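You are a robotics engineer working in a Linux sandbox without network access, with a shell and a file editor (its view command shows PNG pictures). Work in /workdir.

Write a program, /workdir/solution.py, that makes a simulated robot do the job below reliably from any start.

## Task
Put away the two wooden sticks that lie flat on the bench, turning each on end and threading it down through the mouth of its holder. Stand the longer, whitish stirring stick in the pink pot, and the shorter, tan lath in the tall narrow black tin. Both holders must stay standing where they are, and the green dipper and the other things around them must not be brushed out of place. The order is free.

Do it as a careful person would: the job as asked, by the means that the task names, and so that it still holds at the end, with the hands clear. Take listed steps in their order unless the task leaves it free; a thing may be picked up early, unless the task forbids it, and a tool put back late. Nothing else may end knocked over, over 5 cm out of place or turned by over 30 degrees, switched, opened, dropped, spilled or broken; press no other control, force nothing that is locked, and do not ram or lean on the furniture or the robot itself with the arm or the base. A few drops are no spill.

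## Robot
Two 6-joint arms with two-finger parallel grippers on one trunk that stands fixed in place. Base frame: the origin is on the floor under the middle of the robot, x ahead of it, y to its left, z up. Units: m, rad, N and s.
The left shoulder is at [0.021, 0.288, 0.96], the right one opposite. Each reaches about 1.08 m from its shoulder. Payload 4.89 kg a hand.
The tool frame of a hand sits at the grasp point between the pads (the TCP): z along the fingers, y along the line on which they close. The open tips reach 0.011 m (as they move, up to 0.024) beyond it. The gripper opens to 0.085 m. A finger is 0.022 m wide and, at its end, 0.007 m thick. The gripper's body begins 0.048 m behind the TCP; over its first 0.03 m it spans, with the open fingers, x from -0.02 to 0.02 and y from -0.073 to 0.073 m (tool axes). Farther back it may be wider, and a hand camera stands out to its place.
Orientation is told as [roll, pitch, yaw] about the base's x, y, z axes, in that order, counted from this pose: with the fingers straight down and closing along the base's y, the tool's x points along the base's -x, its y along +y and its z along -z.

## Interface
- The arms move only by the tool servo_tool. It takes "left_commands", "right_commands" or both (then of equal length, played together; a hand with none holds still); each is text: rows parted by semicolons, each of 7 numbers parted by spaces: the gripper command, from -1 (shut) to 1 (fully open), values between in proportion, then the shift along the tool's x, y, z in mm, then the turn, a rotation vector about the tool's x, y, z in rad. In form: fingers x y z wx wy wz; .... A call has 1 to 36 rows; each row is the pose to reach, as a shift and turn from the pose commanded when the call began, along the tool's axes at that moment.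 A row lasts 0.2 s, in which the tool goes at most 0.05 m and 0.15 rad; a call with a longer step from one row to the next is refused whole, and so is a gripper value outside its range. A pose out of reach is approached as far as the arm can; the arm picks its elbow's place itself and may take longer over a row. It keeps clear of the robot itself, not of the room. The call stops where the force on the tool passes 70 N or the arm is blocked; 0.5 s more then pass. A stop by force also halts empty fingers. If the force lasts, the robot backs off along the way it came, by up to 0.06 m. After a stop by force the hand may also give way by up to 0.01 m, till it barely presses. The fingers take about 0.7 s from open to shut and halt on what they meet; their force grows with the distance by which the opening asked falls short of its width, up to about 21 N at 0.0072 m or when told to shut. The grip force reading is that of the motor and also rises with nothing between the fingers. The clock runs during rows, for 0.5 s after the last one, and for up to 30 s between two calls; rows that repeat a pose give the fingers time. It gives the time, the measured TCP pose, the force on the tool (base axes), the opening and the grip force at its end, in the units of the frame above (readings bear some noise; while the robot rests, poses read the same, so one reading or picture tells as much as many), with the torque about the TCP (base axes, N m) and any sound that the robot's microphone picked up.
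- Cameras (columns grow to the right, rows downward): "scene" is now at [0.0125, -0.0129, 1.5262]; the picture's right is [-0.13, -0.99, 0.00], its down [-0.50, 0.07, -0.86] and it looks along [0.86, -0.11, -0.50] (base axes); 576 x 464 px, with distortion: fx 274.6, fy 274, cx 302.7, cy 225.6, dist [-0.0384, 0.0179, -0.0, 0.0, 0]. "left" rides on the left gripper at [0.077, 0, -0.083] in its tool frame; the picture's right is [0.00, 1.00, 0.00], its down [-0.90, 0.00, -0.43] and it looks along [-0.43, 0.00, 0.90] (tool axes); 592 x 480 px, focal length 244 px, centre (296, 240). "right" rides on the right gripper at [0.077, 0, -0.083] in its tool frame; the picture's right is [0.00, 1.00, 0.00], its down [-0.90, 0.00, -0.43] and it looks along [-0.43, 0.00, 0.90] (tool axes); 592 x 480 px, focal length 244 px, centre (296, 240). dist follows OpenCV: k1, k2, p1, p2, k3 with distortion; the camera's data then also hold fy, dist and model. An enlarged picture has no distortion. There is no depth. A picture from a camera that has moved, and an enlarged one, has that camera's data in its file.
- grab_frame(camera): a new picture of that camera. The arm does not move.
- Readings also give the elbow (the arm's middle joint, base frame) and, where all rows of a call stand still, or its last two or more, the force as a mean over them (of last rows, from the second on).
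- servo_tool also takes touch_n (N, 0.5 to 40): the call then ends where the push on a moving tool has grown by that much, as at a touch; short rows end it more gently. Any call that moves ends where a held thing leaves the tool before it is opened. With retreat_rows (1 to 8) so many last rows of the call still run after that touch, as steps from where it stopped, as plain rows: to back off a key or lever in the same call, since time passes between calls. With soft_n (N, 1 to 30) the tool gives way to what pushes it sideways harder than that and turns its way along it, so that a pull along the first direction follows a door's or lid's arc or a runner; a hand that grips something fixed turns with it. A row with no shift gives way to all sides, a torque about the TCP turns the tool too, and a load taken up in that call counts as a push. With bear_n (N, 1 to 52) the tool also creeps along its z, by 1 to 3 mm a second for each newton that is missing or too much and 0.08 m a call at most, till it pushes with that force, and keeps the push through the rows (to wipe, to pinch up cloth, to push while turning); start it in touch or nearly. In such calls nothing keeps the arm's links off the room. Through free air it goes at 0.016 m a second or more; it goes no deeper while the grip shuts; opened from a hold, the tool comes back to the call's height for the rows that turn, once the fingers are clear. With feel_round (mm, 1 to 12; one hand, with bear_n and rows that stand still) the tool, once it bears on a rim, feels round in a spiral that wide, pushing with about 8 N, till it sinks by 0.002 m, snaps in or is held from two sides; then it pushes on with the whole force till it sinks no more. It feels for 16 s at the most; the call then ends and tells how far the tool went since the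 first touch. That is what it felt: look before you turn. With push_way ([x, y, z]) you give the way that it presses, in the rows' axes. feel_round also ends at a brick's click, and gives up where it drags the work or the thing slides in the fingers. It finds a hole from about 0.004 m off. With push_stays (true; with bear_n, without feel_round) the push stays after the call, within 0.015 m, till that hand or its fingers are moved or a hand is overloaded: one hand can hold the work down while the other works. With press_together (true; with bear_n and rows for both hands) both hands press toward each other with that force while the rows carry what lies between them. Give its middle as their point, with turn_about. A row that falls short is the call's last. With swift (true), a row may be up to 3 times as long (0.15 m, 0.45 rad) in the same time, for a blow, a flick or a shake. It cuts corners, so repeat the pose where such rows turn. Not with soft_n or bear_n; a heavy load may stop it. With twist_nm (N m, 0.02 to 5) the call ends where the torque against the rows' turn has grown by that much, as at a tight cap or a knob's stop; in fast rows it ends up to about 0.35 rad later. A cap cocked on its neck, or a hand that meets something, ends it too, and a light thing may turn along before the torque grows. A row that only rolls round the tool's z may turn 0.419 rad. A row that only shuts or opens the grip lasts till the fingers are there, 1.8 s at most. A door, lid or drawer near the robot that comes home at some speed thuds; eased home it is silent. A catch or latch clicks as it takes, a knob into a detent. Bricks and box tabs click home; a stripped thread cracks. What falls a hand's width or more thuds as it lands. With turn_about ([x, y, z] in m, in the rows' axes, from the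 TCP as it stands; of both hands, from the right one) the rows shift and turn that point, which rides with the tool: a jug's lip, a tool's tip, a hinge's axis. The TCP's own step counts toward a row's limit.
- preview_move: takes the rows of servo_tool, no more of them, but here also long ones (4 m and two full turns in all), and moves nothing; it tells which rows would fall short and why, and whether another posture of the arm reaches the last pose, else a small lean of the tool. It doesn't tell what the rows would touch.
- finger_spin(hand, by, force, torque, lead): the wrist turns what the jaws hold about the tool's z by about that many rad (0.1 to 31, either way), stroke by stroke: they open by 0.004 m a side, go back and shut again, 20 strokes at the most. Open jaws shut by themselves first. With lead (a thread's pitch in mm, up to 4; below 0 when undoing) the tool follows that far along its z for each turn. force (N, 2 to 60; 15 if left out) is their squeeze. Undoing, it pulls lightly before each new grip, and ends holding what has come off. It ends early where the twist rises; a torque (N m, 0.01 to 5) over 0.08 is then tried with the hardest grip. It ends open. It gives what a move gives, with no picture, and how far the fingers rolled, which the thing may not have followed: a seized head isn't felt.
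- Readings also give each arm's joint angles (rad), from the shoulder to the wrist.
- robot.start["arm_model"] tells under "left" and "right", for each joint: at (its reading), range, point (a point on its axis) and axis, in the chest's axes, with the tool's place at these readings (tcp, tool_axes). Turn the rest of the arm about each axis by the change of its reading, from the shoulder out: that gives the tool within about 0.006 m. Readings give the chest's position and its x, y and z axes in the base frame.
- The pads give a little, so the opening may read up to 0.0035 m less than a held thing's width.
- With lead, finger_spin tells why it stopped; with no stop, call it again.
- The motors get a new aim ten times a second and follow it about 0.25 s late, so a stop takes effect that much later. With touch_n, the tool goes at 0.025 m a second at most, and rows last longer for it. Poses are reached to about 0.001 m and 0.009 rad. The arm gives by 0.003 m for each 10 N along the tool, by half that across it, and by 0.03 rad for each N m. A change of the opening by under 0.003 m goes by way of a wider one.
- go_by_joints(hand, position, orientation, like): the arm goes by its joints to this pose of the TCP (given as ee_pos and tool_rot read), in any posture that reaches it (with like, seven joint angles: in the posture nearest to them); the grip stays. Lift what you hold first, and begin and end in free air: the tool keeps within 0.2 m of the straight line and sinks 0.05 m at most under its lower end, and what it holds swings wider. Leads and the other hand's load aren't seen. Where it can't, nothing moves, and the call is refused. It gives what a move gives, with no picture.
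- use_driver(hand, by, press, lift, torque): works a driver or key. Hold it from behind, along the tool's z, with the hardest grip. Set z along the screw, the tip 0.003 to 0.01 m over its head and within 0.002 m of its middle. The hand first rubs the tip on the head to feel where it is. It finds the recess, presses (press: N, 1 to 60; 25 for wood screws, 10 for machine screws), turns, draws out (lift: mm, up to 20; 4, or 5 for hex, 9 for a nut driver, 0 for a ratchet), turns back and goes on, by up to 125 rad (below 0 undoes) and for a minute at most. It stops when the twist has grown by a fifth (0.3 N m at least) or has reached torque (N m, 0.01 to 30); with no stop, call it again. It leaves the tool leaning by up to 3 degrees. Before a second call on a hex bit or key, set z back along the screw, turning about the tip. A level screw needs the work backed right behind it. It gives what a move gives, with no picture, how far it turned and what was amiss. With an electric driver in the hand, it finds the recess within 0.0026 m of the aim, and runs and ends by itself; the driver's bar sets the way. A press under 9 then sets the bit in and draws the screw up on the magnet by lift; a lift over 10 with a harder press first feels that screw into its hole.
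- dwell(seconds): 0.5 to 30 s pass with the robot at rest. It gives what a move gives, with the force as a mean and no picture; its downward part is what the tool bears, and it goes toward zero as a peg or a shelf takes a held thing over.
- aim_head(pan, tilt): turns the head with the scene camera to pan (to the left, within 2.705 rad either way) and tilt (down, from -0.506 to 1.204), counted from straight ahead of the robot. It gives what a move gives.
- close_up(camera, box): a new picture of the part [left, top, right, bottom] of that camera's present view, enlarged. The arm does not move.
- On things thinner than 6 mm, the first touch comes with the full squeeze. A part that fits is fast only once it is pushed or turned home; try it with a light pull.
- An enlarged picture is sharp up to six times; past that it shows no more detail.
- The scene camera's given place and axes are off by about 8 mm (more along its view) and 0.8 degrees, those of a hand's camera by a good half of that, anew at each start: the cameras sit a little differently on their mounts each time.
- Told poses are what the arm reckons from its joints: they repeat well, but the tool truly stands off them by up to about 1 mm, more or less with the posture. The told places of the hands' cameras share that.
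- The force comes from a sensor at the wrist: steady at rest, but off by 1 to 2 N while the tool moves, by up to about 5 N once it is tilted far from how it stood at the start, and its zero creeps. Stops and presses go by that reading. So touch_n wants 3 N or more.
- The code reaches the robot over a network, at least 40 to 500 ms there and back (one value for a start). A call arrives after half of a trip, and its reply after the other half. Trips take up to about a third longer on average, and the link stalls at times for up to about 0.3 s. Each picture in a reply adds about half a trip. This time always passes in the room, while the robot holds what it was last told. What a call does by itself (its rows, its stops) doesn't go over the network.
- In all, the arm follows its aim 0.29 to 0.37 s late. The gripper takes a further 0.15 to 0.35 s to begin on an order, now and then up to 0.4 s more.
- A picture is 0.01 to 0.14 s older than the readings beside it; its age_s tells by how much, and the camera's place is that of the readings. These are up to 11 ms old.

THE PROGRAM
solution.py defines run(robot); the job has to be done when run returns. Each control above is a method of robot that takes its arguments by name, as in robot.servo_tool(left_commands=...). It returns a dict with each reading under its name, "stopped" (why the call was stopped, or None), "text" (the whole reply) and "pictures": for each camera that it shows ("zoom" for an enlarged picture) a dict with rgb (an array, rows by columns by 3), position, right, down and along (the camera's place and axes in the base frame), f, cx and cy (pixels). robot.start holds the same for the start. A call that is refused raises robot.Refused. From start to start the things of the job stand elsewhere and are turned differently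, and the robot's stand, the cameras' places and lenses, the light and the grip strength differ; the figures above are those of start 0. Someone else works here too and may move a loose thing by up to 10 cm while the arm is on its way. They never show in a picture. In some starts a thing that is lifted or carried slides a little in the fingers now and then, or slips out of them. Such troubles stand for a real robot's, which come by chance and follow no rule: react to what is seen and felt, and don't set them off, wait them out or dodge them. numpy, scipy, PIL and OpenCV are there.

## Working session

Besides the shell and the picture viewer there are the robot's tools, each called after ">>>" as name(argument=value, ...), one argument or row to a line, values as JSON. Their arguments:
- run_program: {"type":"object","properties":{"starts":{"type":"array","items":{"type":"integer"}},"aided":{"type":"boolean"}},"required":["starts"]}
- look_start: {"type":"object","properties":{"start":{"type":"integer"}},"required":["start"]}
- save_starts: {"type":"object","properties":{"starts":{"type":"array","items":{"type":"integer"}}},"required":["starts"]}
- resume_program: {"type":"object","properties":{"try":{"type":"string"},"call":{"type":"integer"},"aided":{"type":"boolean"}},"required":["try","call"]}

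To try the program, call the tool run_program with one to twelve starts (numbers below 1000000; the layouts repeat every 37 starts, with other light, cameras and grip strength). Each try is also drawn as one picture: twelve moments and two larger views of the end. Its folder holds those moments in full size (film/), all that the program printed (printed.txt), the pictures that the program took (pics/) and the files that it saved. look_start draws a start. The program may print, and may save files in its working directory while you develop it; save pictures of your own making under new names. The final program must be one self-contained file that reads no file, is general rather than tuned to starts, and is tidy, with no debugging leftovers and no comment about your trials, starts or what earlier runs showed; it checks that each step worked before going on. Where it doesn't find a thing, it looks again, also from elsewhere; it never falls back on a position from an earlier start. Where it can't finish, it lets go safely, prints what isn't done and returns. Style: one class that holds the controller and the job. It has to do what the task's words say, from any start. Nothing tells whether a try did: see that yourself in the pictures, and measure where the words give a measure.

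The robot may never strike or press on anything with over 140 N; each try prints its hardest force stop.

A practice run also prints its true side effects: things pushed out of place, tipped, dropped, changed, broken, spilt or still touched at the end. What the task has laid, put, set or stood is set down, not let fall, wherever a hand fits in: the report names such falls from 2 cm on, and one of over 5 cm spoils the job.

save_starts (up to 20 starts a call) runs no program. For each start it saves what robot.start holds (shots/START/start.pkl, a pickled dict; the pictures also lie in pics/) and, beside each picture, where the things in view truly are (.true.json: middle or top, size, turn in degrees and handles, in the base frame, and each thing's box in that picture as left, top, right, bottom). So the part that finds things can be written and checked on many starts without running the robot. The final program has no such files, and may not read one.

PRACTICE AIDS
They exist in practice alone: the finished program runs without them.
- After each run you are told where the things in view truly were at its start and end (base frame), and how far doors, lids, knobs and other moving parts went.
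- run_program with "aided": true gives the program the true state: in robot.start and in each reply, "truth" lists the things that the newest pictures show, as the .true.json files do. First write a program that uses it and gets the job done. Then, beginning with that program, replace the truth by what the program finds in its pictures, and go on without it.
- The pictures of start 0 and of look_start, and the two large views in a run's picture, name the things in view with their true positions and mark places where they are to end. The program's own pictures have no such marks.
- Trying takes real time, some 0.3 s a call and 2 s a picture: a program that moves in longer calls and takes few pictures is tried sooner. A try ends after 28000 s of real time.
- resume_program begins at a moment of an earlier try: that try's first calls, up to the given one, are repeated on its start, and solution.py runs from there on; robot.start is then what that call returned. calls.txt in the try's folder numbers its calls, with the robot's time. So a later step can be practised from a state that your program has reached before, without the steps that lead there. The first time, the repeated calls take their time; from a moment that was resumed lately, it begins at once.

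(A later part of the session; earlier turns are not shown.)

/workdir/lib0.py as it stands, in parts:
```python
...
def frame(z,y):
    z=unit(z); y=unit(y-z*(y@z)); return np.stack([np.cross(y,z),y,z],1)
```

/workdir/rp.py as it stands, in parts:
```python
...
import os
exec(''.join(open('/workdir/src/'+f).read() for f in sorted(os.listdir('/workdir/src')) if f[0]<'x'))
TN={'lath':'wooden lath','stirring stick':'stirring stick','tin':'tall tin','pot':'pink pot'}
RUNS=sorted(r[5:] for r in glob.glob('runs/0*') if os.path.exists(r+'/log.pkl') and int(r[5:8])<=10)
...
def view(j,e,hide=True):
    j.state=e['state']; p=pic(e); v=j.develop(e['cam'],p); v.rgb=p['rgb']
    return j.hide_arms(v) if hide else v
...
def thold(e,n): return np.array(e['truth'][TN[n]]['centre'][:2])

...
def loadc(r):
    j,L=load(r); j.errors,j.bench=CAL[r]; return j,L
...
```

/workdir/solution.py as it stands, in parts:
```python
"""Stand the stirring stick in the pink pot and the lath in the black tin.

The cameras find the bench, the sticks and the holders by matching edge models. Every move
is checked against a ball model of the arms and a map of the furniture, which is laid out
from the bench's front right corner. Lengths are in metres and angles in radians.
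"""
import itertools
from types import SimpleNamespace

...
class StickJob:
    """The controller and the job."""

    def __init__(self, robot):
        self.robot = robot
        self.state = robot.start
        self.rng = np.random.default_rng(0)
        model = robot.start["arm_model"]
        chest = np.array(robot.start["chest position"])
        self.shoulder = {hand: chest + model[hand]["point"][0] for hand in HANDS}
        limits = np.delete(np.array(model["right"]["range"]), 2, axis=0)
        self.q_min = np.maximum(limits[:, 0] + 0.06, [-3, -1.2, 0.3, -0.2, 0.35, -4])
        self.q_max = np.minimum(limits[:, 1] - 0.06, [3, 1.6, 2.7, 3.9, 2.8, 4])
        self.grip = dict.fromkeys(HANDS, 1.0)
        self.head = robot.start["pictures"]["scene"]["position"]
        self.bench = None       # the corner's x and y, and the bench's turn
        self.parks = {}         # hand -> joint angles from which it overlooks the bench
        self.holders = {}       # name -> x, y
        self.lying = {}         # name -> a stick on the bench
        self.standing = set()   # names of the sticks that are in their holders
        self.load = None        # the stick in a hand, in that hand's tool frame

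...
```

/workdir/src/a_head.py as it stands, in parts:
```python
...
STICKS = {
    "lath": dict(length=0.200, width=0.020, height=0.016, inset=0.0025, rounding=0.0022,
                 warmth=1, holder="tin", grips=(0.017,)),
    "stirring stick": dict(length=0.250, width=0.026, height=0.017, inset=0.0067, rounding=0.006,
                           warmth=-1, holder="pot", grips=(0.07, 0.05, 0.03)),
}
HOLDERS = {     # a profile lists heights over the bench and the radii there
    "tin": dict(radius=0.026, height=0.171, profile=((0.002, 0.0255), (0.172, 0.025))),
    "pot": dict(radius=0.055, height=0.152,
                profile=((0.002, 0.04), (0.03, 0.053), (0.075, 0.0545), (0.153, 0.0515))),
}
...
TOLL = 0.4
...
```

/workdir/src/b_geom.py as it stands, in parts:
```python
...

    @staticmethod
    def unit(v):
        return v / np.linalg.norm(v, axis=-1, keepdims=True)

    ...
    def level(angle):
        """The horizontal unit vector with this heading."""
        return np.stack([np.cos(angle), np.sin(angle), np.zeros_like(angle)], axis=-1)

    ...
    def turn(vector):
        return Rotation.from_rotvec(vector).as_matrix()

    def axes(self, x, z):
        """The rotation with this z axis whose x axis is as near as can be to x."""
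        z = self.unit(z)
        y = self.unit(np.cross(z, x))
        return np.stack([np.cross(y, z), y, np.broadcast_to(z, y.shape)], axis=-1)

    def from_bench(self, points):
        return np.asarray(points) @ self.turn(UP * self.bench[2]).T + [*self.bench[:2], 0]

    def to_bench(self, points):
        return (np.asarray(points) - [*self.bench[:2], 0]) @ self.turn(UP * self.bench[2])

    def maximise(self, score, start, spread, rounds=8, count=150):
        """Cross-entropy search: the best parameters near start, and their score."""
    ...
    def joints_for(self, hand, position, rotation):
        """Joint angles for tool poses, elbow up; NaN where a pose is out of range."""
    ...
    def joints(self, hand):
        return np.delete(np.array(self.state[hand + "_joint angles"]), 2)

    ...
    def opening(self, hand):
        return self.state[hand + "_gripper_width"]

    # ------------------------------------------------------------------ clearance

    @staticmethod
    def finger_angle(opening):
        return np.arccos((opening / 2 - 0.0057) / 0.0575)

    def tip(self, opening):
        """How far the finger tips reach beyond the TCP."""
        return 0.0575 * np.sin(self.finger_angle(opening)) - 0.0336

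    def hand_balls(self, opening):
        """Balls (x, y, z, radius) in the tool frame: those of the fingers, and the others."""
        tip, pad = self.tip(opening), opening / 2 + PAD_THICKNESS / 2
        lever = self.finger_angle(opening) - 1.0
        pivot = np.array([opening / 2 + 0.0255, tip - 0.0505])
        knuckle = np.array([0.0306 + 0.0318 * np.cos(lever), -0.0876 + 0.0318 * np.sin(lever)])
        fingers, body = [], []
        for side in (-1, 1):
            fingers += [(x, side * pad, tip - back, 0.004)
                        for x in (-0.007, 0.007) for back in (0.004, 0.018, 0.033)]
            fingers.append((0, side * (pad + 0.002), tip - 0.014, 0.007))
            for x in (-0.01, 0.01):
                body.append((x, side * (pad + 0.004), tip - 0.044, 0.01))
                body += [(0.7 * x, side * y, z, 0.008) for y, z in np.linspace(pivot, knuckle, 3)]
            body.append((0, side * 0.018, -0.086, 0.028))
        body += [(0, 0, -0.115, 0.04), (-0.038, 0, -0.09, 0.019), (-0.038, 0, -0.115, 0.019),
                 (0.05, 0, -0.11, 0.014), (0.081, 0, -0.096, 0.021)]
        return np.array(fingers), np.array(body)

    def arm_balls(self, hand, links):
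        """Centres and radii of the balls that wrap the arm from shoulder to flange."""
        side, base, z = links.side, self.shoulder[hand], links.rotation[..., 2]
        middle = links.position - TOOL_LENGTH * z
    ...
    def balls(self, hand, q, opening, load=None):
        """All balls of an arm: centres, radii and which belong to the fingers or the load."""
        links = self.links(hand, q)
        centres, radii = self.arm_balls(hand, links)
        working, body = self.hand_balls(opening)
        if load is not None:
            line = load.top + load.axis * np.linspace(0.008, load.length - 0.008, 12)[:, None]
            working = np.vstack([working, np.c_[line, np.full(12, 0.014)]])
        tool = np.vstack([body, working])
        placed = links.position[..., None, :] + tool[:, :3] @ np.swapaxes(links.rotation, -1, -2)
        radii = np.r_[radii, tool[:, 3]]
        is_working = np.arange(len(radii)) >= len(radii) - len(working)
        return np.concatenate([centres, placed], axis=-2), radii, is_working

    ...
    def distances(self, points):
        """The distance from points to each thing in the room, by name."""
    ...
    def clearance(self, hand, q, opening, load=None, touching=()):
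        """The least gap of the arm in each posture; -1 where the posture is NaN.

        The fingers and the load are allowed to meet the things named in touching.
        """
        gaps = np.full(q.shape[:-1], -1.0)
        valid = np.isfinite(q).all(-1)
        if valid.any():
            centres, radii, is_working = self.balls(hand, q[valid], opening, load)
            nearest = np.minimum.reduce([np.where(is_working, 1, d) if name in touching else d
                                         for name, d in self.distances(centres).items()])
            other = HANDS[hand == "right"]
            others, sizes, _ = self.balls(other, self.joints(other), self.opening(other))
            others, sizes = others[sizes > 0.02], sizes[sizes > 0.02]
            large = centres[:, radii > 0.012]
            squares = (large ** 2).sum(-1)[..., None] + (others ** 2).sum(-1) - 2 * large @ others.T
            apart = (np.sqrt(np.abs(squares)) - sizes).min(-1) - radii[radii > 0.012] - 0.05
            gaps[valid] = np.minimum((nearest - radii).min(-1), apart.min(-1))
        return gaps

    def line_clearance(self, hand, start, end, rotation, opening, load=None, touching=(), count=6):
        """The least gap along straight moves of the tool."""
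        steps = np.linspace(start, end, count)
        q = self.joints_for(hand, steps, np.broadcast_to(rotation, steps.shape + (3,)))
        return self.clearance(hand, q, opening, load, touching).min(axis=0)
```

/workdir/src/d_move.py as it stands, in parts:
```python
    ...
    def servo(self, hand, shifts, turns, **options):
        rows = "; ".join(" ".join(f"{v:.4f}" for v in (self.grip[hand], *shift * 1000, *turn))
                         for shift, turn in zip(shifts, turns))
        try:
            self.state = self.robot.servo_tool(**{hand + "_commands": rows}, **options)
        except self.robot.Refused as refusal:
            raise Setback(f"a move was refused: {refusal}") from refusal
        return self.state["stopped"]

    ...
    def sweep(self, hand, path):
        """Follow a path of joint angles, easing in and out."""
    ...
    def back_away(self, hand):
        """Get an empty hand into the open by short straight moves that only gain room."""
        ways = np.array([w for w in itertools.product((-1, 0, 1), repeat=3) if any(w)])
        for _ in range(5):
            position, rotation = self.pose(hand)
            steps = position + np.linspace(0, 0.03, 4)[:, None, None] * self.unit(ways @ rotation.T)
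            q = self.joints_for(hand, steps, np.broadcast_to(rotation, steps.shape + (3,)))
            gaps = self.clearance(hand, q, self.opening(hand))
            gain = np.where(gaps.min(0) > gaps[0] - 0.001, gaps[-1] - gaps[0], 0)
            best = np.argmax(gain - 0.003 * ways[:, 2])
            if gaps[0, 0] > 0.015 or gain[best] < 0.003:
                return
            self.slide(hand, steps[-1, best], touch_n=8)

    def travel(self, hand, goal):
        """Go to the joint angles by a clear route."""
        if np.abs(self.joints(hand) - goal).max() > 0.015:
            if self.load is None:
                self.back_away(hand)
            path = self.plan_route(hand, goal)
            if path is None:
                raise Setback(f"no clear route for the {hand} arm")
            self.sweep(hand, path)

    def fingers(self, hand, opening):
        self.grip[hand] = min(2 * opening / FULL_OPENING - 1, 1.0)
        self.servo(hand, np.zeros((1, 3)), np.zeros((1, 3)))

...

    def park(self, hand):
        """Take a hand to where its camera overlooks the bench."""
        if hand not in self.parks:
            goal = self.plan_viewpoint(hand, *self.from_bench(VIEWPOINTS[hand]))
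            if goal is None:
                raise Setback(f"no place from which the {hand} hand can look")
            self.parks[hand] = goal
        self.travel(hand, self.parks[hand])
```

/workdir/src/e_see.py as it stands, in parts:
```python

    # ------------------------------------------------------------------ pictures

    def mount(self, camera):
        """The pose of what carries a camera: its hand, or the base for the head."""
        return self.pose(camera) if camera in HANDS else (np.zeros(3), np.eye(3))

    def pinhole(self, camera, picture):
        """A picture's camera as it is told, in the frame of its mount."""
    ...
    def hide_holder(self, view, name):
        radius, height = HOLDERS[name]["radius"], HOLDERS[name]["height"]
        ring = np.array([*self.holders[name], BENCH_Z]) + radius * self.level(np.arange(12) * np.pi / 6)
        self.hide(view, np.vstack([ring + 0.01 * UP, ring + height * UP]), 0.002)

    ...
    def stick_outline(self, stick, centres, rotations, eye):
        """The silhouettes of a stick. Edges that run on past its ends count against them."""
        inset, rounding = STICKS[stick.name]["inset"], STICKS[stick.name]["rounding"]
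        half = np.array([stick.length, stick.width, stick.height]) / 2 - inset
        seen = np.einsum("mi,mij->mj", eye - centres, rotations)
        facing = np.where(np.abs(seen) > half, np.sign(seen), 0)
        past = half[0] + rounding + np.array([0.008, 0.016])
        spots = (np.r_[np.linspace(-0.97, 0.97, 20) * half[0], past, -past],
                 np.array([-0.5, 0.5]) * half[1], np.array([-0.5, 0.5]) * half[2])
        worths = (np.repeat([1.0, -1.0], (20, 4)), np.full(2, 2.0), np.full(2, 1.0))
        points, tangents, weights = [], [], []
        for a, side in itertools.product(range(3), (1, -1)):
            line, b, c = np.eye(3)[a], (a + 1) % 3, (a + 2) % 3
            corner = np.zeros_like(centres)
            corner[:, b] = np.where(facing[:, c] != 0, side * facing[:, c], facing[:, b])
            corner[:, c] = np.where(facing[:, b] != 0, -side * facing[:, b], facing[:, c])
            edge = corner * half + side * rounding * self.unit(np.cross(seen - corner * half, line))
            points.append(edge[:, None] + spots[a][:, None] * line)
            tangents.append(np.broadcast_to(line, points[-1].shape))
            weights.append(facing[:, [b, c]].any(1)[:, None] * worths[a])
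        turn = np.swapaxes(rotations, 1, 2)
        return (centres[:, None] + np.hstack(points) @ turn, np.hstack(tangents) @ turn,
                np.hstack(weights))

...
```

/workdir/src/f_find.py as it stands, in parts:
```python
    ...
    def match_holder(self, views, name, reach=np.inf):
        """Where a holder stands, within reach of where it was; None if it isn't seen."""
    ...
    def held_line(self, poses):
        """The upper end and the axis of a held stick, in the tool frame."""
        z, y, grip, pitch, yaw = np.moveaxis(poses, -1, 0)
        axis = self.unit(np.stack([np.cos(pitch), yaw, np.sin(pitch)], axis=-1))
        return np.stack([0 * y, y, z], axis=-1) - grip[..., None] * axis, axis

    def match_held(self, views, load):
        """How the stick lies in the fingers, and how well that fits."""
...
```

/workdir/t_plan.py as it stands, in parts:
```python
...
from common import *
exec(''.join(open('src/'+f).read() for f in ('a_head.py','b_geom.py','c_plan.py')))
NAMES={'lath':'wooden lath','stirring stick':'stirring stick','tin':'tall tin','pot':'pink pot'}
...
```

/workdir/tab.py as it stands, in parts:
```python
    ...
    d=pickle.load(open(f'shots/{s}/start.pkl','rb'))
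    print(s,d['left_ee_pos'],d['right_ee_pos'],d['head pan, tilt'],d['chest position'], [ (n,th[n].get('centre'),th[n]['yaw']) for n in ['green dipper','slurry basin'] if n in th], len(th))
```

```bash
cd /workdir && cat > t11.py <<'EOF'
from rp import *
out={}
for r in RUNS[int(sys.argv[1])::2]:
    j,L=loadc(r)
    for i,e in enumerate(L):
        if not(e['tag'].split(':')[0] in ('hover','in') and e['cam']=='scene'): continue
        n=e['tag'].split(':')[1]; E=L[i:i+2]; ld=SimpleNamespace(**e['load']); h=ld.hand; hn=STICKS[n]['holder']
        V=[view(j,x) for x in E]
        for k in HOLDERS: j.holders[k]=thold(e,k)
        for v in V:
            for k in HOLDERS:
                if np.linalg.norm(j.holders[k]-v.eye[:2])<np.linalg.norm(j.holders[hn]-v.eye[:2])-0.03: j.hide_holder(v,k)
        p,val,sh=j.match_holder(V,hn,0.12); err=np.linalg.norm(p-thold(e,hn))*1000
        row=[err,val/sh,sh]
        if err>3.5 or val/sh<0.5: print(r,i,e['tag'],np.round(row,2))
        if e['tag'][:2]=='in':
            for v in V: j.hide_holder(v,hn)
            t=E[-1]['truth'][TN[n]]; p,R=j.pose(h)
            pitch=np.arctan2(ld.axis[2],ld.axis[0]); g=-ld.top[0]/ld.axis[0]
            ld.pose=np.array([ld.top[2]+g*ld.axis[2],0,g,pitch,0])
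            pose,val,sh=j.match_held(V,ld); top,ax=j.held_line(pose)
            d=(top+ax*ld.length/2-R.T@(t['centre']-p))*1000; tilt=np.degrees(np.arccos(-(R@ax)[2]))
            row+=[*d,tilt-abs(t['tilt']-90),val/sh+TOLL,sh]
        out.setdefault(e['tag'],[]).append(row)
for k,a in out.items(): print(k,len(a)); print(np.percentile(a,[0,50,100],axis=0).round(2))
EOF
export OMP_NUM_THREADS=1 OPENBLAS_NUM_THREADS=1; (python3 t11.py 0 >a.txt & python3 t11.py 1 >b.txt; wait); cat a.txt b.txt
sed -i "s/('a_head.py','b_geom.py','c_plan.py')/('a_head.py','b_geom.py','c_plan.py','e_see.py')/" t_plan.py; cat common.py; timeout 550 python3 t_plan.py
```

```text
hover:lath 13
[[0.16 0.71 1.17]
 [1.75 0.81 1.85]
 [2.51 0.98 2.  ]]
in:lath 13
[[ 0.26  0.6   1.07 -3.75 -2.96 -2.34 -0.61  0.71  0.84]
 [ 1.41  0.74  1.85 -1.24 -0.77  0.53  0.15  0.88  1.03]
 [ 2.77  0.85  2.    3.43  2.64  3.61  1.09  0.97  1.23]]
hover:stirring stick 12
[[0.25 0.65 1.09]
 [1.11 0.77 1.27]
 [2.18 0.81 2.  ]]
in:stirring stick 12
[[ 0.28  0.65  1.09 -5.68 -3.02 -7.47 -0.55  0.47  0.71]
 [ 0.73  0.73  1.17 -1.21 -0.38 -0.4   0.24  0.78  0.81]
 [ 2.26  0.84  2.    0.23  1.77  4.22  1.11  0.9   1.11]]
007_start9 29 in:stirring stick [6.62 0.66 0.64]
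hover:lath 13
[[0.32 0.68 1.1 ]
 [1.08 0.82 1.83]
 [1.75 0.98 2.  ]]
in:lath 13
[[ 0.26  0.62  1.07 -3.05 -1.95 -3.47 -1.14  0.58  0.84]
 [ 0.92  0.72  1.83 -1.71 -1.   -0.07  0.3   0.84  1.06]
 [ 1.62  0.85  2.   -0.11  4.    1.7   0.81  1.    1.26]]
hover:stirring stick 12
[[0.23 0.62 0.87]
 [1.1  0.71 1.22]
 [1.8  0.85 2.  ]]
in:stirring stick 12
[[ 0.27  0.56  0.64 -6.42 -1.74 -7.27 -0.89  0.63  0.46]
 [ 1.06  0.69  1.17 -2.03  0.06 -0.33  0.67  0.79  0.75]
 [ 6.62  0.83  2.   -0.32  2.17  3.27  6.52  0.87  1.14]]
import json,pickle,numpy as np,cv2
from PIL import Image
def truth(s):
    th={}
    for c in ['scene','left','right']:
        for t in json.load(open(f'shots/{s}/pics/000_{c}.true.json'))['things']:
            th[t['name']]=t
    return th
def Rz(a):
    c,s=np.cos(a),np.sin(a); return np.array([[c,-s,0],[s,c,0],[0,0,1.]])
def room_of(th):
    d=th['green dipper']; a=np.radians(d['yaw']-122)
    R=Rz(a); t=np.array([*d['centre'][:2],0])-R@np.array([0.952,-0.028,0])
    return R,t,a
def proj(p,X):
    X=np.asarray(X,float)-p['position']
    z=X@p['along']; x=X@p['right']/z; y=X@p['down']/z
    if 'dist' in p:
        k=p['dist']; r2=x*x+y*y; g=1+k[0]*r2+k[1]*r2*r2+k[4]*r2**3; x=x*g;y=y*g
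    return np.stack([p['cx']+p['f']*x,p['cy']+p.get('fy',p['f'])*y],-1),z
def loadpic(path):
    p=json.load(open(path+'.json')); p={k:(np.array(v) if isinstance(v,list) else v) for k,v in p.items()}
    p['rgb']=np.array(Image.open(path+'.png').convert('RGB')); return p
 0 | lath r s17 t0 r12 y0 gap11 q6=-0.4 az-20 gap12 rgap11 1s | stir r s30 t0 r-8 y-7 gap5 q6=1.5 az0 gap28 rgap7 1s 
 1 | DRAG r s=0.06 D=0.050 [ 0.002 -1.     0.62   0.   ] gap12| lath r s17 t0 r-0 y0 gap22 q6=1.8 az70 gap7 rgap24 1s | stir r s70 t0 r-0 y0 gap21 q6=-1.1 az30 gap11 rgap23 1s 
 2 | DRAG r s=0.06 D=0.100 [0.016 1.    0.62  0.   ] gap12| lath r s17 t15 r-0 y0 gap25 q6=-2.9 az30 gap16 rgap15 1s | stir r s70 t0 r-0 y0 gap26 q6=1.3 az-10 gap12 rgap24 1s 
 3 | DRAG r s=0.00 D=0.050 [0.016 1.    0.62  0.   ] gap12| lath r s17 t0 r4 y0 gap11 q6=-0.7 az-20 gap9 rgap11 1s | stir r s70 t0 r-0 y0 gap26 q6=1.2 az0 gap12 rgap24 1s 
 4 | lath r s17 t0 r-0 y0 gap20 q6=-1.8 az-20 gap7 rgap24 1s | stir r s70 t0 r-0 y0 gap26 q6=2.5 az10 gap12 rgap7 1s 
 5 | lath r s17 t15 r-0 y0 gap25 q6=-2.8 az30 gap16 rgap11 1s | stir r s70 t0 r-0 y0 gap26 q6=1.4 az10 gap12 rgap24 1s 
 6 | lath r s17 t15 r-0 y0 gap25 q6=-2.9 az30 gap16 rgap5 1s | stir r s70 t0 r-0 y0 gap26 q6=-2.3 az0 gap12 rgap19 1s 
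 7 | lath r s17 t15 r-4 y0 gap25 q6=3.0 az30 gap17 rgap24 1s | stir r s70 t0 r-8 y0 gap23 q6=1.6 az10 gap12 rgap24 1s 
 8 | lath r s17 t15 r-8 y0 gap21 q6=3.0 az30 gap19 rgap21 1s | DRAG r s=0.00 D=0.075 [-0.006  1.     0.74   0.   ] gap10| stir r s70 t0 r-0 y0 gap22 q6=-1.5 az0 gap12 rgap23 3s 
 9 | DRAG l s=0.00 D=0.075 [ 0.016  1.     0.62  -0.4  ] gap10| lath l s17 t15 r-0 y7 gap19 q6=-1.7 az15 gap16 rgap24 3s | stir l s70 t15 r-0 y0 gap25 q6=2.2 az25 gap23 rgap24 2s 
10 | DRAG r s=-0.06 D=0.160 [ 0.016 -1.     0.62  -0.4  ] gap10| lath r s17 t30 r-4 y0 gap21 q6=3.0 az20 gap27 rgap21 1s | stir r s70 t0 r-0 y0 gap26 q6=2.1 az0 gap12 rgap24 1s 
11 | lath r s17 t0 r-0 y0 gap24 q6=-2.3 az-20 gap7 rgap19 1s | stir r s70 t0 r-0 y0 gap22 q6=-1.3 az10 gap12 rgap23 1s 
12 | lath r s17 t0 r8 y0 gap16 q6=-0.7 az-20 gap10 rgap16 1s | stir r s70 t0 r-0 y0 gap26 q6=-2.1 az0 gap12 rgap12 1s 
13 | DRAG r s=0.00 D=0.075 [ 0.016  1.     0.5   -0.4  ] gap14| lath r s17 t0 r-0 y-7 gap24 q6=-3.0 az-10 gap7 rgap17 1s | stir r s70 t0 r-0 y0 gap26 q6=-1.2 az0 gap12 rgap24 1s 
14 | DRAG r s=0.00 D=0.100 [0.016 1.    0.5   0.   ] gap16| lath r s17 t0 r-0 y0 gap26 q6=2.9 az-20 gap7 rgap24 2s | stir r s70 t0 r4 y0 gap22 q6=-1.6 az-10 gap12 rgap23 1s 
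15 | lath r s17 t0 r8 y0 gap15 q6=-1.3 az-10 gap10 rgap16 1s | stir r s70 t0 r-0 y0 gap25 q6=1.8 az20 gap12 rgap24 1s 
16 | lath r s17 t0 r4 y0 gap19 q6=-1.7 az70 gap9 rgap24 1s | stir r s70 t0 r-0 y0 gap26 q6=-1.3 az20 gap12 rgap24 1s 
17 | lath r s17 t0 r-0 y0 gap26 q6=-2.3 az-10 gap7 rgap17 1s | stir r s70 t0 r-0 y0 gap26 q6=-2.1 az10 gap10 rgap16 1s 
18 | lath r s17 t0 r-4 y0 gap23 q6=-2.5 az-10 gap9 rgap20 1s | stir r s70 t0 r-0 y0 gap26 q6=1.2 az0 gap12 rgap24 1s 
19 | lath r s17 t0 r-12 y-7 gap22 q6=-3.0 az-10 gap12 rgap12 1s | stir r s70 t0 r-0 y0 gap26 q6=-1.7 az20 gap12 rgap24 2s 
20 | DRAG r s=0.06 D=0.160 [0.016 1.    0.62  0.   ] gap12| lath r s17 t15 r-0 y0 gap25 q6=-3.0 az20 gap16 rgap4 1s | stir r s30 t15 r-8 y0 gap21 q6=1.7 az40 gap40 rgap7 1s 
21 | lath r s17 t30 r-0 y-7 gap12 q6=-3.0 az30 gap25 rgap15 4s | stir r s30 t15 r-8 y0 gap17 q6=1.6 az40 gap17 rgap24 1s 
22 | lath r s17 t0 r4 y0 gap14 q6=-1.2 az-20 gap9 rgap14 1s | stir r s30 t0 r8 y0 gap20 q6=-1.6 az30 gap16 rgap21 2s 
23 | lath r s17 t0 r4 y0 gap21 q6=-1.2 az-20 gap9 rgap17 1s | stir r s70 t0 r-0 y0 gap24 q6=2.0 az0 gap12 rgap20 1s 
24 | DRAG r s=0.00 D=0.075 [0.016 1.    0.1   0.4  ] gap19| lath r s17 t15 r8 y0 gap11 q6=-1.4 az30 gap19 rgap8 1s | stir r s70 t0 r-0 y0 gap23 q6=1.7 az0 gap12 rgap24 1s 
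25 | lath r s17 t30 r-0 y0 gap19 q6=-2.9 az30 gap25 rgap4 2s | DRAG l s=0.07 D=0.100 [ 0.009 -1.     0.74   0.   ] gap9| stir r s70 t0 r-0 y0 gap26 q6=2.3 az10 gap12 rgap19 2s 
26 | lath r s17 t0 r-0 y0 gap19 q6=-1.3 az-20 gap7 rgap19 1s | stir r s70 t0 r-0 y0 gap26 q6=1.9 az10 gap12 rgap24 1s 
27 | lath r s17 t0 r-0 y0 gap26 q6=-1.0 az-20 gap7 rgap23 1s | stir r s70 t0 r-0 y0 gap26 q6=2.6 az0 gap12 rgap5 1s 
28 | DRAG r s=0.00 D=0.075 [ 0.016  1.     0.5   -0.4  ] gap5| lath r s17 t15 r-8 y0 gap20 q6=2.8 az30 gap19 rgap4 1s | stir r s70 t0 r-0 y0 gap26 q6=1.9 az10 gap12 rgap24 1s 
29 | lath r s17 t0 r-12 y0 gap10 q6=2.7 az40 gap12 rgap10 1s | stir r s70 t0 r-0 y0 gap26 q6=-1.4 az60 gap12 rgap24 1s 
30 | lath r s17 t0 r-0 y0 gap26 q6=-1.7 az-30 gap7 rgap18 1s | stir r s30 t15 r-4 y0 gap16 q6=1.3 az40 gap37 rgap14 1s 
31 | lath r s17 t0 r-0 y0 gap25 q6=1.8 az-20 gap7 rgap20 1s | stir r s70 t0 r-0 y0 gap26 q6=-1.4 az20 gap12 rgap24 1s 
32 | lath r s17 t15 r-0 y0 gap23 q6=-2.6 az30 gap16 rgap8 1s | stir r s70 t0 r-0 y0 gap26 q6=1.0 az-10 gap12 rgap24 1s 
33 | lath r s17 t0 r12 y0 gap4 q6=-1.2 az-20 gap12 rgap11 2s | stir r s70 t0 r-0 y0 gap26 q6=2.1 az0 gap12 rgap22 1s 
34 | lath r s17 t0 r-0 y0 gap26 q6=-2.9 az-20 gap7 rgap11 1s | stir r s70 t0 r-0 y0 gap26 q6=-1.4 az10 gap10 rgap24 1s 
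35 | lath r s17 t15 r-8 y0 gap16 q6=2.8 az30 gap19 rgap16 1s | DRAG r s=0.07 D=0.130 [0.002 1.    0.74  0.   ] gap8| stir r s70 t0 r-0 y0 gap23 q6=2.4 az-10 gap12 rgap9 3s 
36 | DRAG r s=0.00 D=0.075 [0.016 1.    0.3   0.   ] gap12| lath r s17 t0 r-0 y0 gap26 q6=-1.5 az-10 gap7 rgap21 2s | stir r s70 t0 r-0 y0 gap21 q6=-1.1 az0 gap12 rgap20 1s 
```

```bash
cd /workdir && cp -r src src_old && cat > src/a_head.py <<'EOF'
"""Stand the stirring stick in the pink pot and the lath in the black tin.

The cameras find the bench, the sticks and the holders by matching edge models. A stick is
pinched near one end, turned upright, measured in the fingers and lowered into its holder
until it touches the floor; one that lies too near the furniture is first pulled clear.
Every move is checked against a ball model of the arms and a map of the furniture, which is
laid out from the bench's front right corner. Lengths are in metres and angles in radians.
"""
import itertools
from types import SimpleNamespace

import cv2
import numpy as np
from scipy.spatial.transform import Rotation

UP = np.array([0.0, 0.0, 1.0])
DIRECTIONS = np.array([way for way in itertools.product((-1, 0, 1), repeat=3) if any(way)])
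HANDS = ("right", "left")
OTHER = {"right": "left", "left": "right"}

# The job. "grips" are the allowed distances from a stick's upper end to the fingers. A stick
# looks like a box that is "inset" all round and then padded out by "rounding"; "warmth" tells
# whether a tan tint speaks for it or against it.
STICKS = {
    "lath": dict(length=0.200, width=0.020, height=0.016, inset=0.0025, rounding=0.0022,
                 warmth=1, holder="tin", grips=(0.017,)),
    "stirring stick": dict(length=0.250, width=0.026, height=0.017, inset=0.0067, rounding=0.006,
                           warmth=-1, holder="pot", grips=(0.07, 0.05, 0.03)),
}
HOLDERS = {     # a profile lists heights over the bench and the radii there
    "tin": dict(radius=0.026, height=0.171, profile=((0.002, 0.0255), (0.172, 0.025))),
    "pot": dict(radius=0.055, height=0.152,
                profile=((0.002, 0.04), (0.03, 0.053), (0.075, 0.0545), (0.153, 0.0515))),
}
HOLDER_FLOOR = 0.004

# The furniture in the bench frame: x to the back, y to the left, z up from the floor.
BENCH_Z, BENCH_DEPTH, BENCH_THICKNESS, WALL_Y = 0.85, 0.53, 0.025, -0.0115
TRAY = (0.195, 0.527, 0.248, 0.838, 0.974)          # upturned: x from, x to, y from, y to, top
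LID = (0.3225, 0.4585, 0.169, 0.974, 0.998)         # x, y, radius, z from, z to
KEEP_OUT_BOXES = (TRAY,
                  (0.31, 0.41, 0.21, 0.25, 0.95),   # the tray's handle
                  (0.21, 0.60, 0.28, 1.00, 1.08),   # the dipper and the rest on the tray
                  (0.22, 0.60, 0.79, 2.00, 1.25))   # the back of the bench farther left
KEEP_OUT_DISCS = (LID, (0.106, 1.075, 0.215, 0.850, 1.095))     # the second is the basin
WORK_SPACE = list(itertools.product((0.0, 0.5), (0.0, 0.85), (BENCH_Z, BENCH_Z + 0.2)))

# What each hand's camera looks at, and from where (bench frame). The first is where the hands
# wait; the others are for looking again.
VIEWPOINTS = (
    {"right": ((0.15, 0.30, 0.85), (-0.10, 0.30, 1.33)),
     "left": ((0.10, 0.60, 0.92), (-0.10, 0.95, 1.33))},
    {"right": ((0.25, 0.15, 0.85), (0.05, 0.25, 1.28)),
     "left": ((0.12, 0.65, 0.85), (0.00, 0.75, 1.38))},
    {"right": ((0.10, 0.50, 0.90), (0.00, 0.30, 1.25)),
     "left": ((0.10, 0.45, 0.90), (-0.25, 0.70, 1.25))},
)

# The arm and the gripper.
UPPER_ARM, FOREARM, WRIST_SIDE, WRIST_AHEAD, TOOL_LENGTH = 0.425, 0.392, 0.134, 0.100, 0.242
FULL_OPENING, PAD_HALF_WIDTH, PAD_THICKNESS = 0.0852, 0.011, 0.0075
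PAD_EDGES = (((0.011, 0.0442, -0.024), (0.011, 0.0442, 0.007), 10),
             ((0.011, 0.0493, -0.024), (0.011, 0.0493, 0.007), 10),
             ((0.008, 0.0426, 0.0107), (-0.008, 0.0426, 0.0107), 8),
             ((-0.0106, 0.0426, -0.023), (-0.0106, 0.0426, 0.007), 10),
             ((0.011, 0.0455, -0.0265), (0.011, 0.048, -0.0265), 4))
CAMERA_PLACE = np.array([0.077, 0.0, -0.083])
ROW_SHIFT, ROW_TURN, MAX_ROWS = 0.035, 0.11, 36

# Seeing. A camera's error is a shift and a turn on its mount; these are their spreads.
HEAD_ERROR, HAND_ERROR = np.repeat((0.006, 0.009), 3), np.repeat((0.004, 0.005), 3)
FAINT_EDGE = 0.02       # gradient of log brightness per pixel at which an edge counts half
TOLL = 0.4              # an outline that is in sight and agrees less than this counts against

# Handling.
CLEARANCE = 0.004       # least gap between the ball model and anything around it
APPROACH = 0.07         # a grasp begins this far back along the fingers
LIFT = 0.04             # a grasped stick is first lifted straight up by this much
HOVER = 0.03            # height of a stick's foot over the mouth before it is threaded
RELEASE = 0.03          # the fingers open by this much to let go
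TOUCH = 4               # newtons at which a move toward something ends
ATTEMPTS = 30


class StickJob:
    """The controller and the job."""

    class Setback(Exception):
        """A step did not work as planned; the job lets go, looks again and starts anew."""

    def __init__(self, robot):
        self.robot = robot
        self.state = robot.start
        self.rng = np.random.default_rng(0)
        model = robot.start["arm_model"]
        chest = np.array(robot.start["chest position"])
        self.shoulder = {hand: chest + model[hand]["point"][0] for hand in HANDS}
        limits = np.delete(np.array(model["right"]["range"]), 2, axis=0)
        self.q_min = np.maximum(limits[:, 0] + 0.06, [-3, -1.2, 0.3, -0.2, 0.35, -4])
        self.q_max = np.minimum(limits[:, 1] - 0.06, [3, 1.6, 2.7, 3.9, 2.8, 4])
        self.grip = dict.fromkeys(HANDS, 1.0)
        self.lenses = {camera: self.pinhole(camera, picture)
                       for camera, picture in robot.start["pictures"].items()}
        self.errors = {camera: np.zeros(6) for camera in self.lenses}
        self.bench = None       # the corner's x and y, and the bench's turn
        self.parks = {}         # hand and viewpoint -> joint angles
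        self.holders = {}       # name -> x, y
        self.lying = {}         # name -> a stick on the bench
        self.standing = set()   # names of the sticks that are in their holders
        self.grasp = None       # the grasp with which the load was picked up
        self.load = None        # the stick in a hand, in that hand's tool frame

EOF
python3 - <<'EOF'
import re
def sub(f,a,b,cnt=1):
    s=open('/workdir/src/'+f).read(); assert a in s,(f,a); open('/workdir/src/'+f,'w').write(s.replace(a,b) if cnt==0 else s.replace(a,b,cnt))
print(open('/workdir/src/b_geom.py').read()[:300])
sub('b_geom.py','''            other = HANDS[hand == "right"]
            others, sizes, _ = self.balls(other, self.joints(other), self.opening(other))
            others, sizes = others[sizes > 0.02], sizes[sizes > 0.02]
''','''            others, sizes, _ = self.present_balls(OTHER[hand], self.load_of(OTHER[hand]))
            others, sizes = others[sizes > 0.012], sizes[sizes > 0.012]
''')
sub('b_geom.py','''        return self.state[hand + "_gripper_width"]
''','''        return self.state[hand + "_gripper_width"]

    def eye(self, camera):
        """Where a camera is now."""
        position, rotation = self.mount(camera)
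        return position + rotation @ self.lenses[camera].told[0]

    def load_of(self, hand):
        return self.load if self.load is not None and self.load.hand == hand else None

    @staticmethod
    def held_line(poses):
        """The upper end and the axis of a held stick in the tool frame.

        Its pose is the tool's z and y at which it passes the pads, how far from its upper end
        they grip it, and its pitch and yaw against the tool's x.
        """
        z, y, grip, pitch, yaw = np.moveaxis(poses, -1, 0)
        axis = np.stack([np.cos(pitch), yaw, np.sin(pitch)], axis=-1)
        return np.stack([0 * y, y, z], axis=-1) - grip[..., None] * axis, axis

    def along_load(self, load, distances):
        """Points of a held stick at these distances from its upper end, in the tool frame."""
        top, axis = self.held_line(load.pose)
        return top + np.multiply.outer(distances, axis)

    def load_ends(self):
        """The upper end and the foot of the held stick."""
        position, rotation = self.pose(self.load.hand)
        return position + self.along_load(self.load, (0, self.load.length)) @ rotation.T

    def mouth(self, holder):
        return np.array([*self.holders[holder], BENCH_Z + HOLDERS[holder]["height"]])
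''')
sub('b_geom.py','''            line = load.top + load.axis * np.linspace(0.008, load.length - 0.008, 12)[:, None]
''','''            line = self.along_load(load, np.linspace(0.008, load.length - 0.008, 12))
''')
sub('b_geom.py','''    @staticmethod
    def outside(''','''    def present_balls(self, hand, load=None):
        return self.balls(hand, self.joints(hand), self.opening(hand), load)

    @staticmethod
    def outside(''')
EOF
cat > src/c_plan.py <<'EOF'

    # ------------------------------------------------------------------ planning

    def sight(self, hand, q, eye, targets):
        """How widely the lines of sight from eye to the targets pass an arm."""
        centres, radii, is_working = self.balls(hand, np.nan_to_num(q), 0.02)
        eye = eye[..., None, None, :]
        centres, radii = centres[..., ~is_working, None, :] - eye, radii[~is_working, None]
        rays = np.asarray(targets) - eye
        along = np.clip((centres * rays).sum(-1) / (rays ** 2).sum(-1), 0, 1)
        return (np.linalg.norm(centres - along[..., None] * rays, axis=-1) - radii).min((-1, -2))

    def plan_viewpoint(self, hand, target, eye):
        """Joint angles with the hand's camera near eye and aimed at target.

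        The arm keeps out of the head's view, and the camera looks past the other arm.
        """
        eyes = eye + self.rng.normal(size=(800, 3)) * [0.12, 0.12, 0.06]
        ray = self.unit(target - eyes)
        under = self.unit(np.cross(ray, np.cross(ray, UP)))
        rotation = self.axes(under, ray + 0.17 * under)
        q = self.joints_for(hand, eyes - rotation @ CAMERA_PLACE, rotation)
        gap = self.clearance(hand, q, FULL_OPENING)
        work = self.from_bench([(x, y, z) for x, z in ((0.03, BENCH_Z), (0.12, BENCH_Z + 0.2))
                                for y in (0.05, 0.3, 0.55, 0.8)])
        sights = (self.sight(hand, q, self.eye("scene"), work),
                  self.sight(OTHER[hand], self.joints(OTHER[hand]), eyes, [target]))
        value = (4 * np.minimum(gap, 0.04) - np.linalg.norm(eyes - eye, axis=1)
                 + 3 * np.minimum(sights, 0.02).sum(0))
        if gap.max() <= CLEARANCE:
            raise self.Setback(f"there is no place from which the {hand} hand can look")
        return q[np.argmax(np.where(gap > CLEARANCE, value, -np.inf))]

    def plan_route(self, hand, goal):
        """A clear curve through the joint angles from the present posture to goal.

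        A load is carried low and over the bench's free part, where it can be found if it slips.
        """
        start, opening, load = self.joints(hand), self.opening(hand), self.load_of(hand)
        ends = self.clearance(hand, np.array([start, goal]), opening, load) - 0.001

        def curve(inner, count):
            t = np.linspace(0, 1, count)[:, None]
            inner = np.clip(inner.reshape(-1, 2, 1, 6), self.q_min, self.q_max)
            return ((1 - t) ** 3 * start + 3 * t * (1 - t) ** 2 * inner[:, 0]
                    + 3 * t * t * (1 - t) * inner[:, 1] + t ** 3 * goal)

        def needed(count):
            t = np.linspace(0, 1, count)
            return np.minimum(np.minimum(ends[0] + 0.1 * t, ends[1] + 0.1 * (1 - t)), CLEARANCE)

        def score(inner):
            q = curve(inner, 26)
            gap = self.clearance(hand, q, opening, load)
            cost = (0.3 * np.linalg.norm(np.diff(q, axis=1), axis=2).sum(1)
                    + 300 * (np.maximum(0.04 - gap, 0) ** 2).sum(1)
                    + 100 * np.maximum(needed(26) + 0.001 - gap, 0).sum(1))
            if load is not None:
                links = self.links(hand, q)
                middle = links.position + links.rotation @ self.along_load(load, load.length / 2)
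                x, y, z = np.moveaxis(self.to_bench(middle), -1, 0)
                off_bench = (np.maximum(0.1 - x, 0)
                             + np.clip(np.minimum(x - 0.14, y - TRAY[2] + 0.05), 0, None))
                cost += (10 * off_bench + 3 * (z - BENCH_Z)).mean(1)
            return -cost

        inner = np.linspace(start, goal, 4)[1:3].ravel()
        straight = curve(inner, 120)[0]
        least = self.clearance(hand, straight, opening, load).min()
        if load is None and least > np.clip(ends.min(), CLEARANCE, 0.03):
            return straight
        for width in (1.0, 1.5, 2.0, 1.0, 1.5, 2.5):
            spread = width * np.tile([0.2, 0.25, 0.3, 0.4, 0.25, 0.5], 2)
            path = curve(self.maximise(score, inner, spread, rounds=10, count=120)[0], 120)[0]
            if (self.clearance(hand, path, opening, load) >= needed(120)).all():
                return path
        raise self.Setback(f"there is no clear route for the {hand} arm")

    def plan_threading(self, load, least=CLEARANCE, stay=0.0):
        """The best side from which to lower the load into its holder, or None.

        stay weighs how much it matters to keep near the arm's present posture.
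        """
        hand, holder = load.hand, STICKS[load.name]["holder"]
        mouth = self.mouth(holder)
        across = self.level(np.radians(np.arange(-180, 180, 10.0)))
        in_tool = self.axes(np.array([0.0, 1.0, 0.0]), self.held_line(load.pose)[1])
        rotation = self.axes(across, -UP) @ in_tool.T
        foot = rotation @ self.along_load(load, load.length)
        high = mouth + UP * HOVER - foot
        low = high - UP * (HOVER + HOLDERS[holder]["height"] - HOLDER_FLOOR)
        away = low - APPROACH * rotation[..., 2]
        gap = np.minimum(
            self.line_clearance(hand, high, low, rotation, load.width, load, (holder, "bench")),
            self.line_clearance(hand, low, away, rotation, load.width + RELEASE, None, (holder,)))
        if gap.max() <= least:
            return None
        q = self.joints_for(hand, high, rotation)
        sights = [self.sight(hand, q, self.eye(camera), [mouth, mouth + 0.1 * UP])
                  for camera in ("scene", OTHER[hand])]
        value = (np.minimum(gap, 0.025) + 0.5 * np.minimum(sights, 0.04).sum(0)
                 - 0.01 * (q[:, 4] - np.pi / 2) ** 2
                 - stay * np.linalg.norm(q - self.joints(hand), axis=1))
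        i = np.argmax(np.where(gap > least, value, -np.inf))
        return SimpleNamespace(q=q[i], high=high[i], low=low[i], rotation=rotation[i])

    def held(self, hand, stick, grip, pitch, depth):
        """The stick as a load, with the finger tips reaching past its middle by depth."""
        return SimpleNamespace(hand=hand, name=stick.name, length=stick.length, width=stick.width,
                               height=stick.height,
                               pose=np.array([self.tip(stick.width) - depth, 0, grip, pitch, 0]))

    def workable_holds(self, stick):
        """The (hand, grip, pitch) with which the stick could be threaded into its holder."""
        return [(hand, grip, pitch)
                for hand, grip, pitch in itertools.product(HANDS, STICKS[stick.name]["grips"],
                                                           (0.0, 0.26, 0.52))
                if self.plan_threading(self.held(hand, stick, grip, pitch, 0.003)) is not None]

    def plan_grasp(self, stick, holds):
        """The best grasp near one end of a lying stick with one of these holds, or None.

        The hand's camera is on the side of the stick's free end.
        """
        opening, best = STICKS[stick.name]["width"] + 0.02, None
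        for hand in HANDS:
            ways = [(*hold[1:], end, roll, yaw) for hold in holds if hold[0] == hand
                    for end in (1, -1) for yaw in (0, -0.12, 0.12)
                    for roll in np.linspace(-0.21, 0.21, 7)]
            if not ways:
                continue
            grip, pitch, end, roll, yaw = np.array(ways).T
            free = stick.axis * end[:, None]
            rotation = (self.turn(UP * yaw[:, None]) @ self.turn(free * roll[:, None])
                        @ self.axes(free, free * np.tan(pitch)[:, None] - UP))
            rise = np.abs(rotation[:, 2])
            depth = (stick.height / 2 - 0.002 - PAD_HALF_WIDTH * rise[:, 0]
                     - (opening / 2 + PAD_THICKNESS) * rise[:, 1]) / rise[:, 2]
            z = rotation[..., 2]
            position = (stick.centre - free * (stick.length / 2 - grip[:, None])
                        - z * (self.tip(stick.width) - depth[:, None]))
            before = np.where(depth[:, None] > -0.002, position - APPROACH * z, np.nan)
            gap = np.minimum(*[self.line_clearance(hand, start, position, rotation, opening, None,
                                                   ("bench", stick.name), 3)
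                               for start in (before, position + LIFT * UP)])
            q = self.joints_for(hand, before, rotation)
            value = (np.minimum(gap, 0.02) - 0.3 * roll ** 2 - 0.03 * np.abs(yaw) - 0.012 * pitch
                     + 0.08 * grip - 0.004 * np.abs(q[:, 5]) / np.pi)
            i = np.argmax(np.where(gap > CLEARANCE, value, -np.inf))
            if gap[i] > CLEARANCE and (best is None or value[i] > best.value):
                best = SimpleNamespace(hand=hand, opening=opening, q=q[i], above=before[i],
                                       position=position[i], rotation=rotation[i], value=value[i],
                                       load=self.held(hand, stick, grip[i], pitch[i], depth[i]))
        return best

    def dragged(self, stick, along, pull):
        """Where a stick comes to lie if it is pulled sideways at a point along it."""
        spread = stick.length ** 2 / 12
        share = spread / (spread + along ** 2)
        axis = self.unit(stick.axis + pull * share * along / spread)
        return SimpleNamespace(**{**vars(stick), "centre": stick.centre + pull * share,
                                  "axis": axis})

    def slides_freely(self, stick, along, pull):
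        """Whether the dragged stick stays on the bench and away from the other things."""
        stages = [self.dragged(stick, along, pull * f) for f in np.linspace(0, 1, 5)]
        points = np.array([s.centre + s.axis * np.linspace(-0.5, 0.5, 11)[:, None] * s.length
                           for s in stages])
        found = self.distances(points)
        loose = np.minimum.reduce([d for name, d in found.items()
                                   if name not in ("bench", "furniture", stick.name)]).min(1)
        x = self.to_bench(points[-1])[:, 0]
        return (loose[1:].min() > min(0.035, loose[0]) and found["furniture"][-1].min() > 0
                and x.min() > -0.02 and x.mean() > 0.035)

    def plan_hook(self, hand, stick, along, pull):
        """How the shut fingers reach behind the stick, or onto it, and pull; or None."""
        back = -self.unit(pull)
        ways = np.array(list(itertools.product((0.016, 0.009, 0.002, -0.006), (1, -1),
                                               (0.1, 0.3, 0.5, 0.62, 0.74), (0, -0.4, 0.4))))
        beyond, facing, lean, pitch = ways.T[..., None]
        rotation = self.axes(stick.axis * facing,
                             back * np.tan(lean) + stick.axis * np.tan(pitch) - UP)
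        lower_side = -np.sign(rotation[:, 2, 1:2]) * rotation[..., 1]
        edge = stick.centre + stick.axis * along + back * (stick.width / 2 + beyond)
        edge[:, 2] = BENCH_Z + 0.004 + PAD_HALF_WIDTH * np.abs(rotation[:, 2, 0])
        position = edge - self.tip(0) * rotation[..., 2] - PAD_THICKNESS * lower_side
        above = position + 0.025 * UP
        before = above - 0.05 * rotation[..., 2]
        legs = ((before, above), (position, position + pull), (position + pull, above + pull))
        gap = np.minimum.reduce([self.line_clearance(hand, a, b, rotation, 0, None,
                                                     ("bench", stick.name), 3) for a, b in legs])
        if gap.max() <= CLEARANCE:
            return None
        q = self.joints_for(hand, before, rotation)
        value = (np.minimum(gap, 0.012) - 0.002 * np.abs(q[:, 5])
                 + (0.5 * beyond - 0.005 * lean - 0.01 * np.abs(pitch))[:, 0])
        i = np.argmax(np.where(gap > CLEARANCE, value, -np.inf))
        return SimpleNamespace(hand=hand, opening=0.0, q=q[i], above=above[i], position=position[i],
                               rotation=rotation[i], value=value[i], pull=pull)

    def plan_drag(self, stick, holds):
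        """The best sideways pull that leaves the stick where it can be grasped, or None."""
        best = None
        for side, along in itertools.product((1, -1), (0, -0.3, 0.3)):
            for distance in (0.025, 0.05, 0.075, 0.1, 0.13, 0.16):
                pull = side * distance * np.cross(UP, stick.axis)
                point = along * stick.length
                if distance * abs(along) > 0.05 or not self.slides_freely(stick, point, pull):
                    break
                grasp = self.plan_grasp(self.dragged(stick, point, pull), holds)
                if grasp is None:
                    continue
                for hand in HANDS:
                    hook = self.plan_hook(hand, stick, point, pull)
                    if hook is not None:
                        hook.value += grasp.value - 0.04 * distance - 0.03 * abs(along)
                        best = hook if best is None or hook.value > best.value else best
        return best
EOF
python3 - <<'EOF'
def sub(f,a,b,cnt=1):
    s=open('/workdir/src/'+f).read(); assert a in s,(f,a); open('/workdir/src/'+f,'w').write(s.replace(a,b) if cnt==0 else s.replace(a,b,cnt))
sub('d_move.py','raise Setback','raise self.Setback',0)
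sub('d_move.py','''        ways = np.array([w for w in itertools.product((-1, 0, 1), repeat=3) if any(w)])
        for _ in range(5):
            position, rotation = self.pose(hand)
            steps = position + np.linspace(0, 0.03, 4)[:, None, None] * self.unit(ways @ rotation.T)
''','''        for _ in range(5):
            position, rotation = self.pose(hand)
            steps = position + np.multiply.outer(np.linspace(0, 0.03, 4),
                                                 self.unit(DIRECTIONS @ rotation.T))
''')
sub('d_move.py','0.003 * ways[:, 2]','0.003 * DIRECTIONS[:, 2]')
sub('d_move.py','''            if self.load is None:
                self.back_away(hand)
            path = self.plan_route(hand, goal)
            if path is None:
                raise self.Setback(f"no clear route for the {hand} arm")
            self.sweep(hand, path)
''','''            if self.load_of(hand) is None:
                self.back_away(hand)
            self.sweep(hand, self.plan_route(hand, goal))
''')
s=open('/workdir/src/d_move.py').read()
s=s[:s.index('    def park(')]+'''    def park(self, viewpoint=0):
        """Take both hands to where their cameras overlook the bench, the lower one first."""
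        for hand in sorted(HANDS, key=lambda hand: self.pose(hand)[0][2]):
            if (hand, viewpoint) not in self.parks:
                places = self.from_bench(VIEWPOINTS[viewpoint][hand])
                self.parks[hand, viewpoint] = self.plan_viewpoint(hand, *places)
            self.travel(hand, self.parks[hand, viewpoint])

    def aim_head(self, pan, tilt):
        self.state = self.robot.aim_head(pan=float(pan), tilt=float(tilt))
        picture = self.robot.grab_frame(camera="scene")["pictures"]["scene"]
        self.lenses["scene"] = self.pinhole("scene", picture)
'''
open('/workdir/src/d_move.py','w').write(s)
EOF
head -3 src/b_geom.py; tail -3 src_old/a_head.py
```

```text
    # ------------------------------------------------------------------ small helpers

    @staticmethod
    def unit(v):
        return v / np.linalg.norm(v, axis=-1, keepdims=True)

    @staticmethod
    def level(angle):
        """The horizontal unit vector with this heading."""
        return 
    # ------------------------------------------------------------------ small helpers

    @staticmethod
        self.standing = set()   # names of the sticks that are in their holders
        self.load = None        # the stick in a hand, in that hand's tool frame
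```

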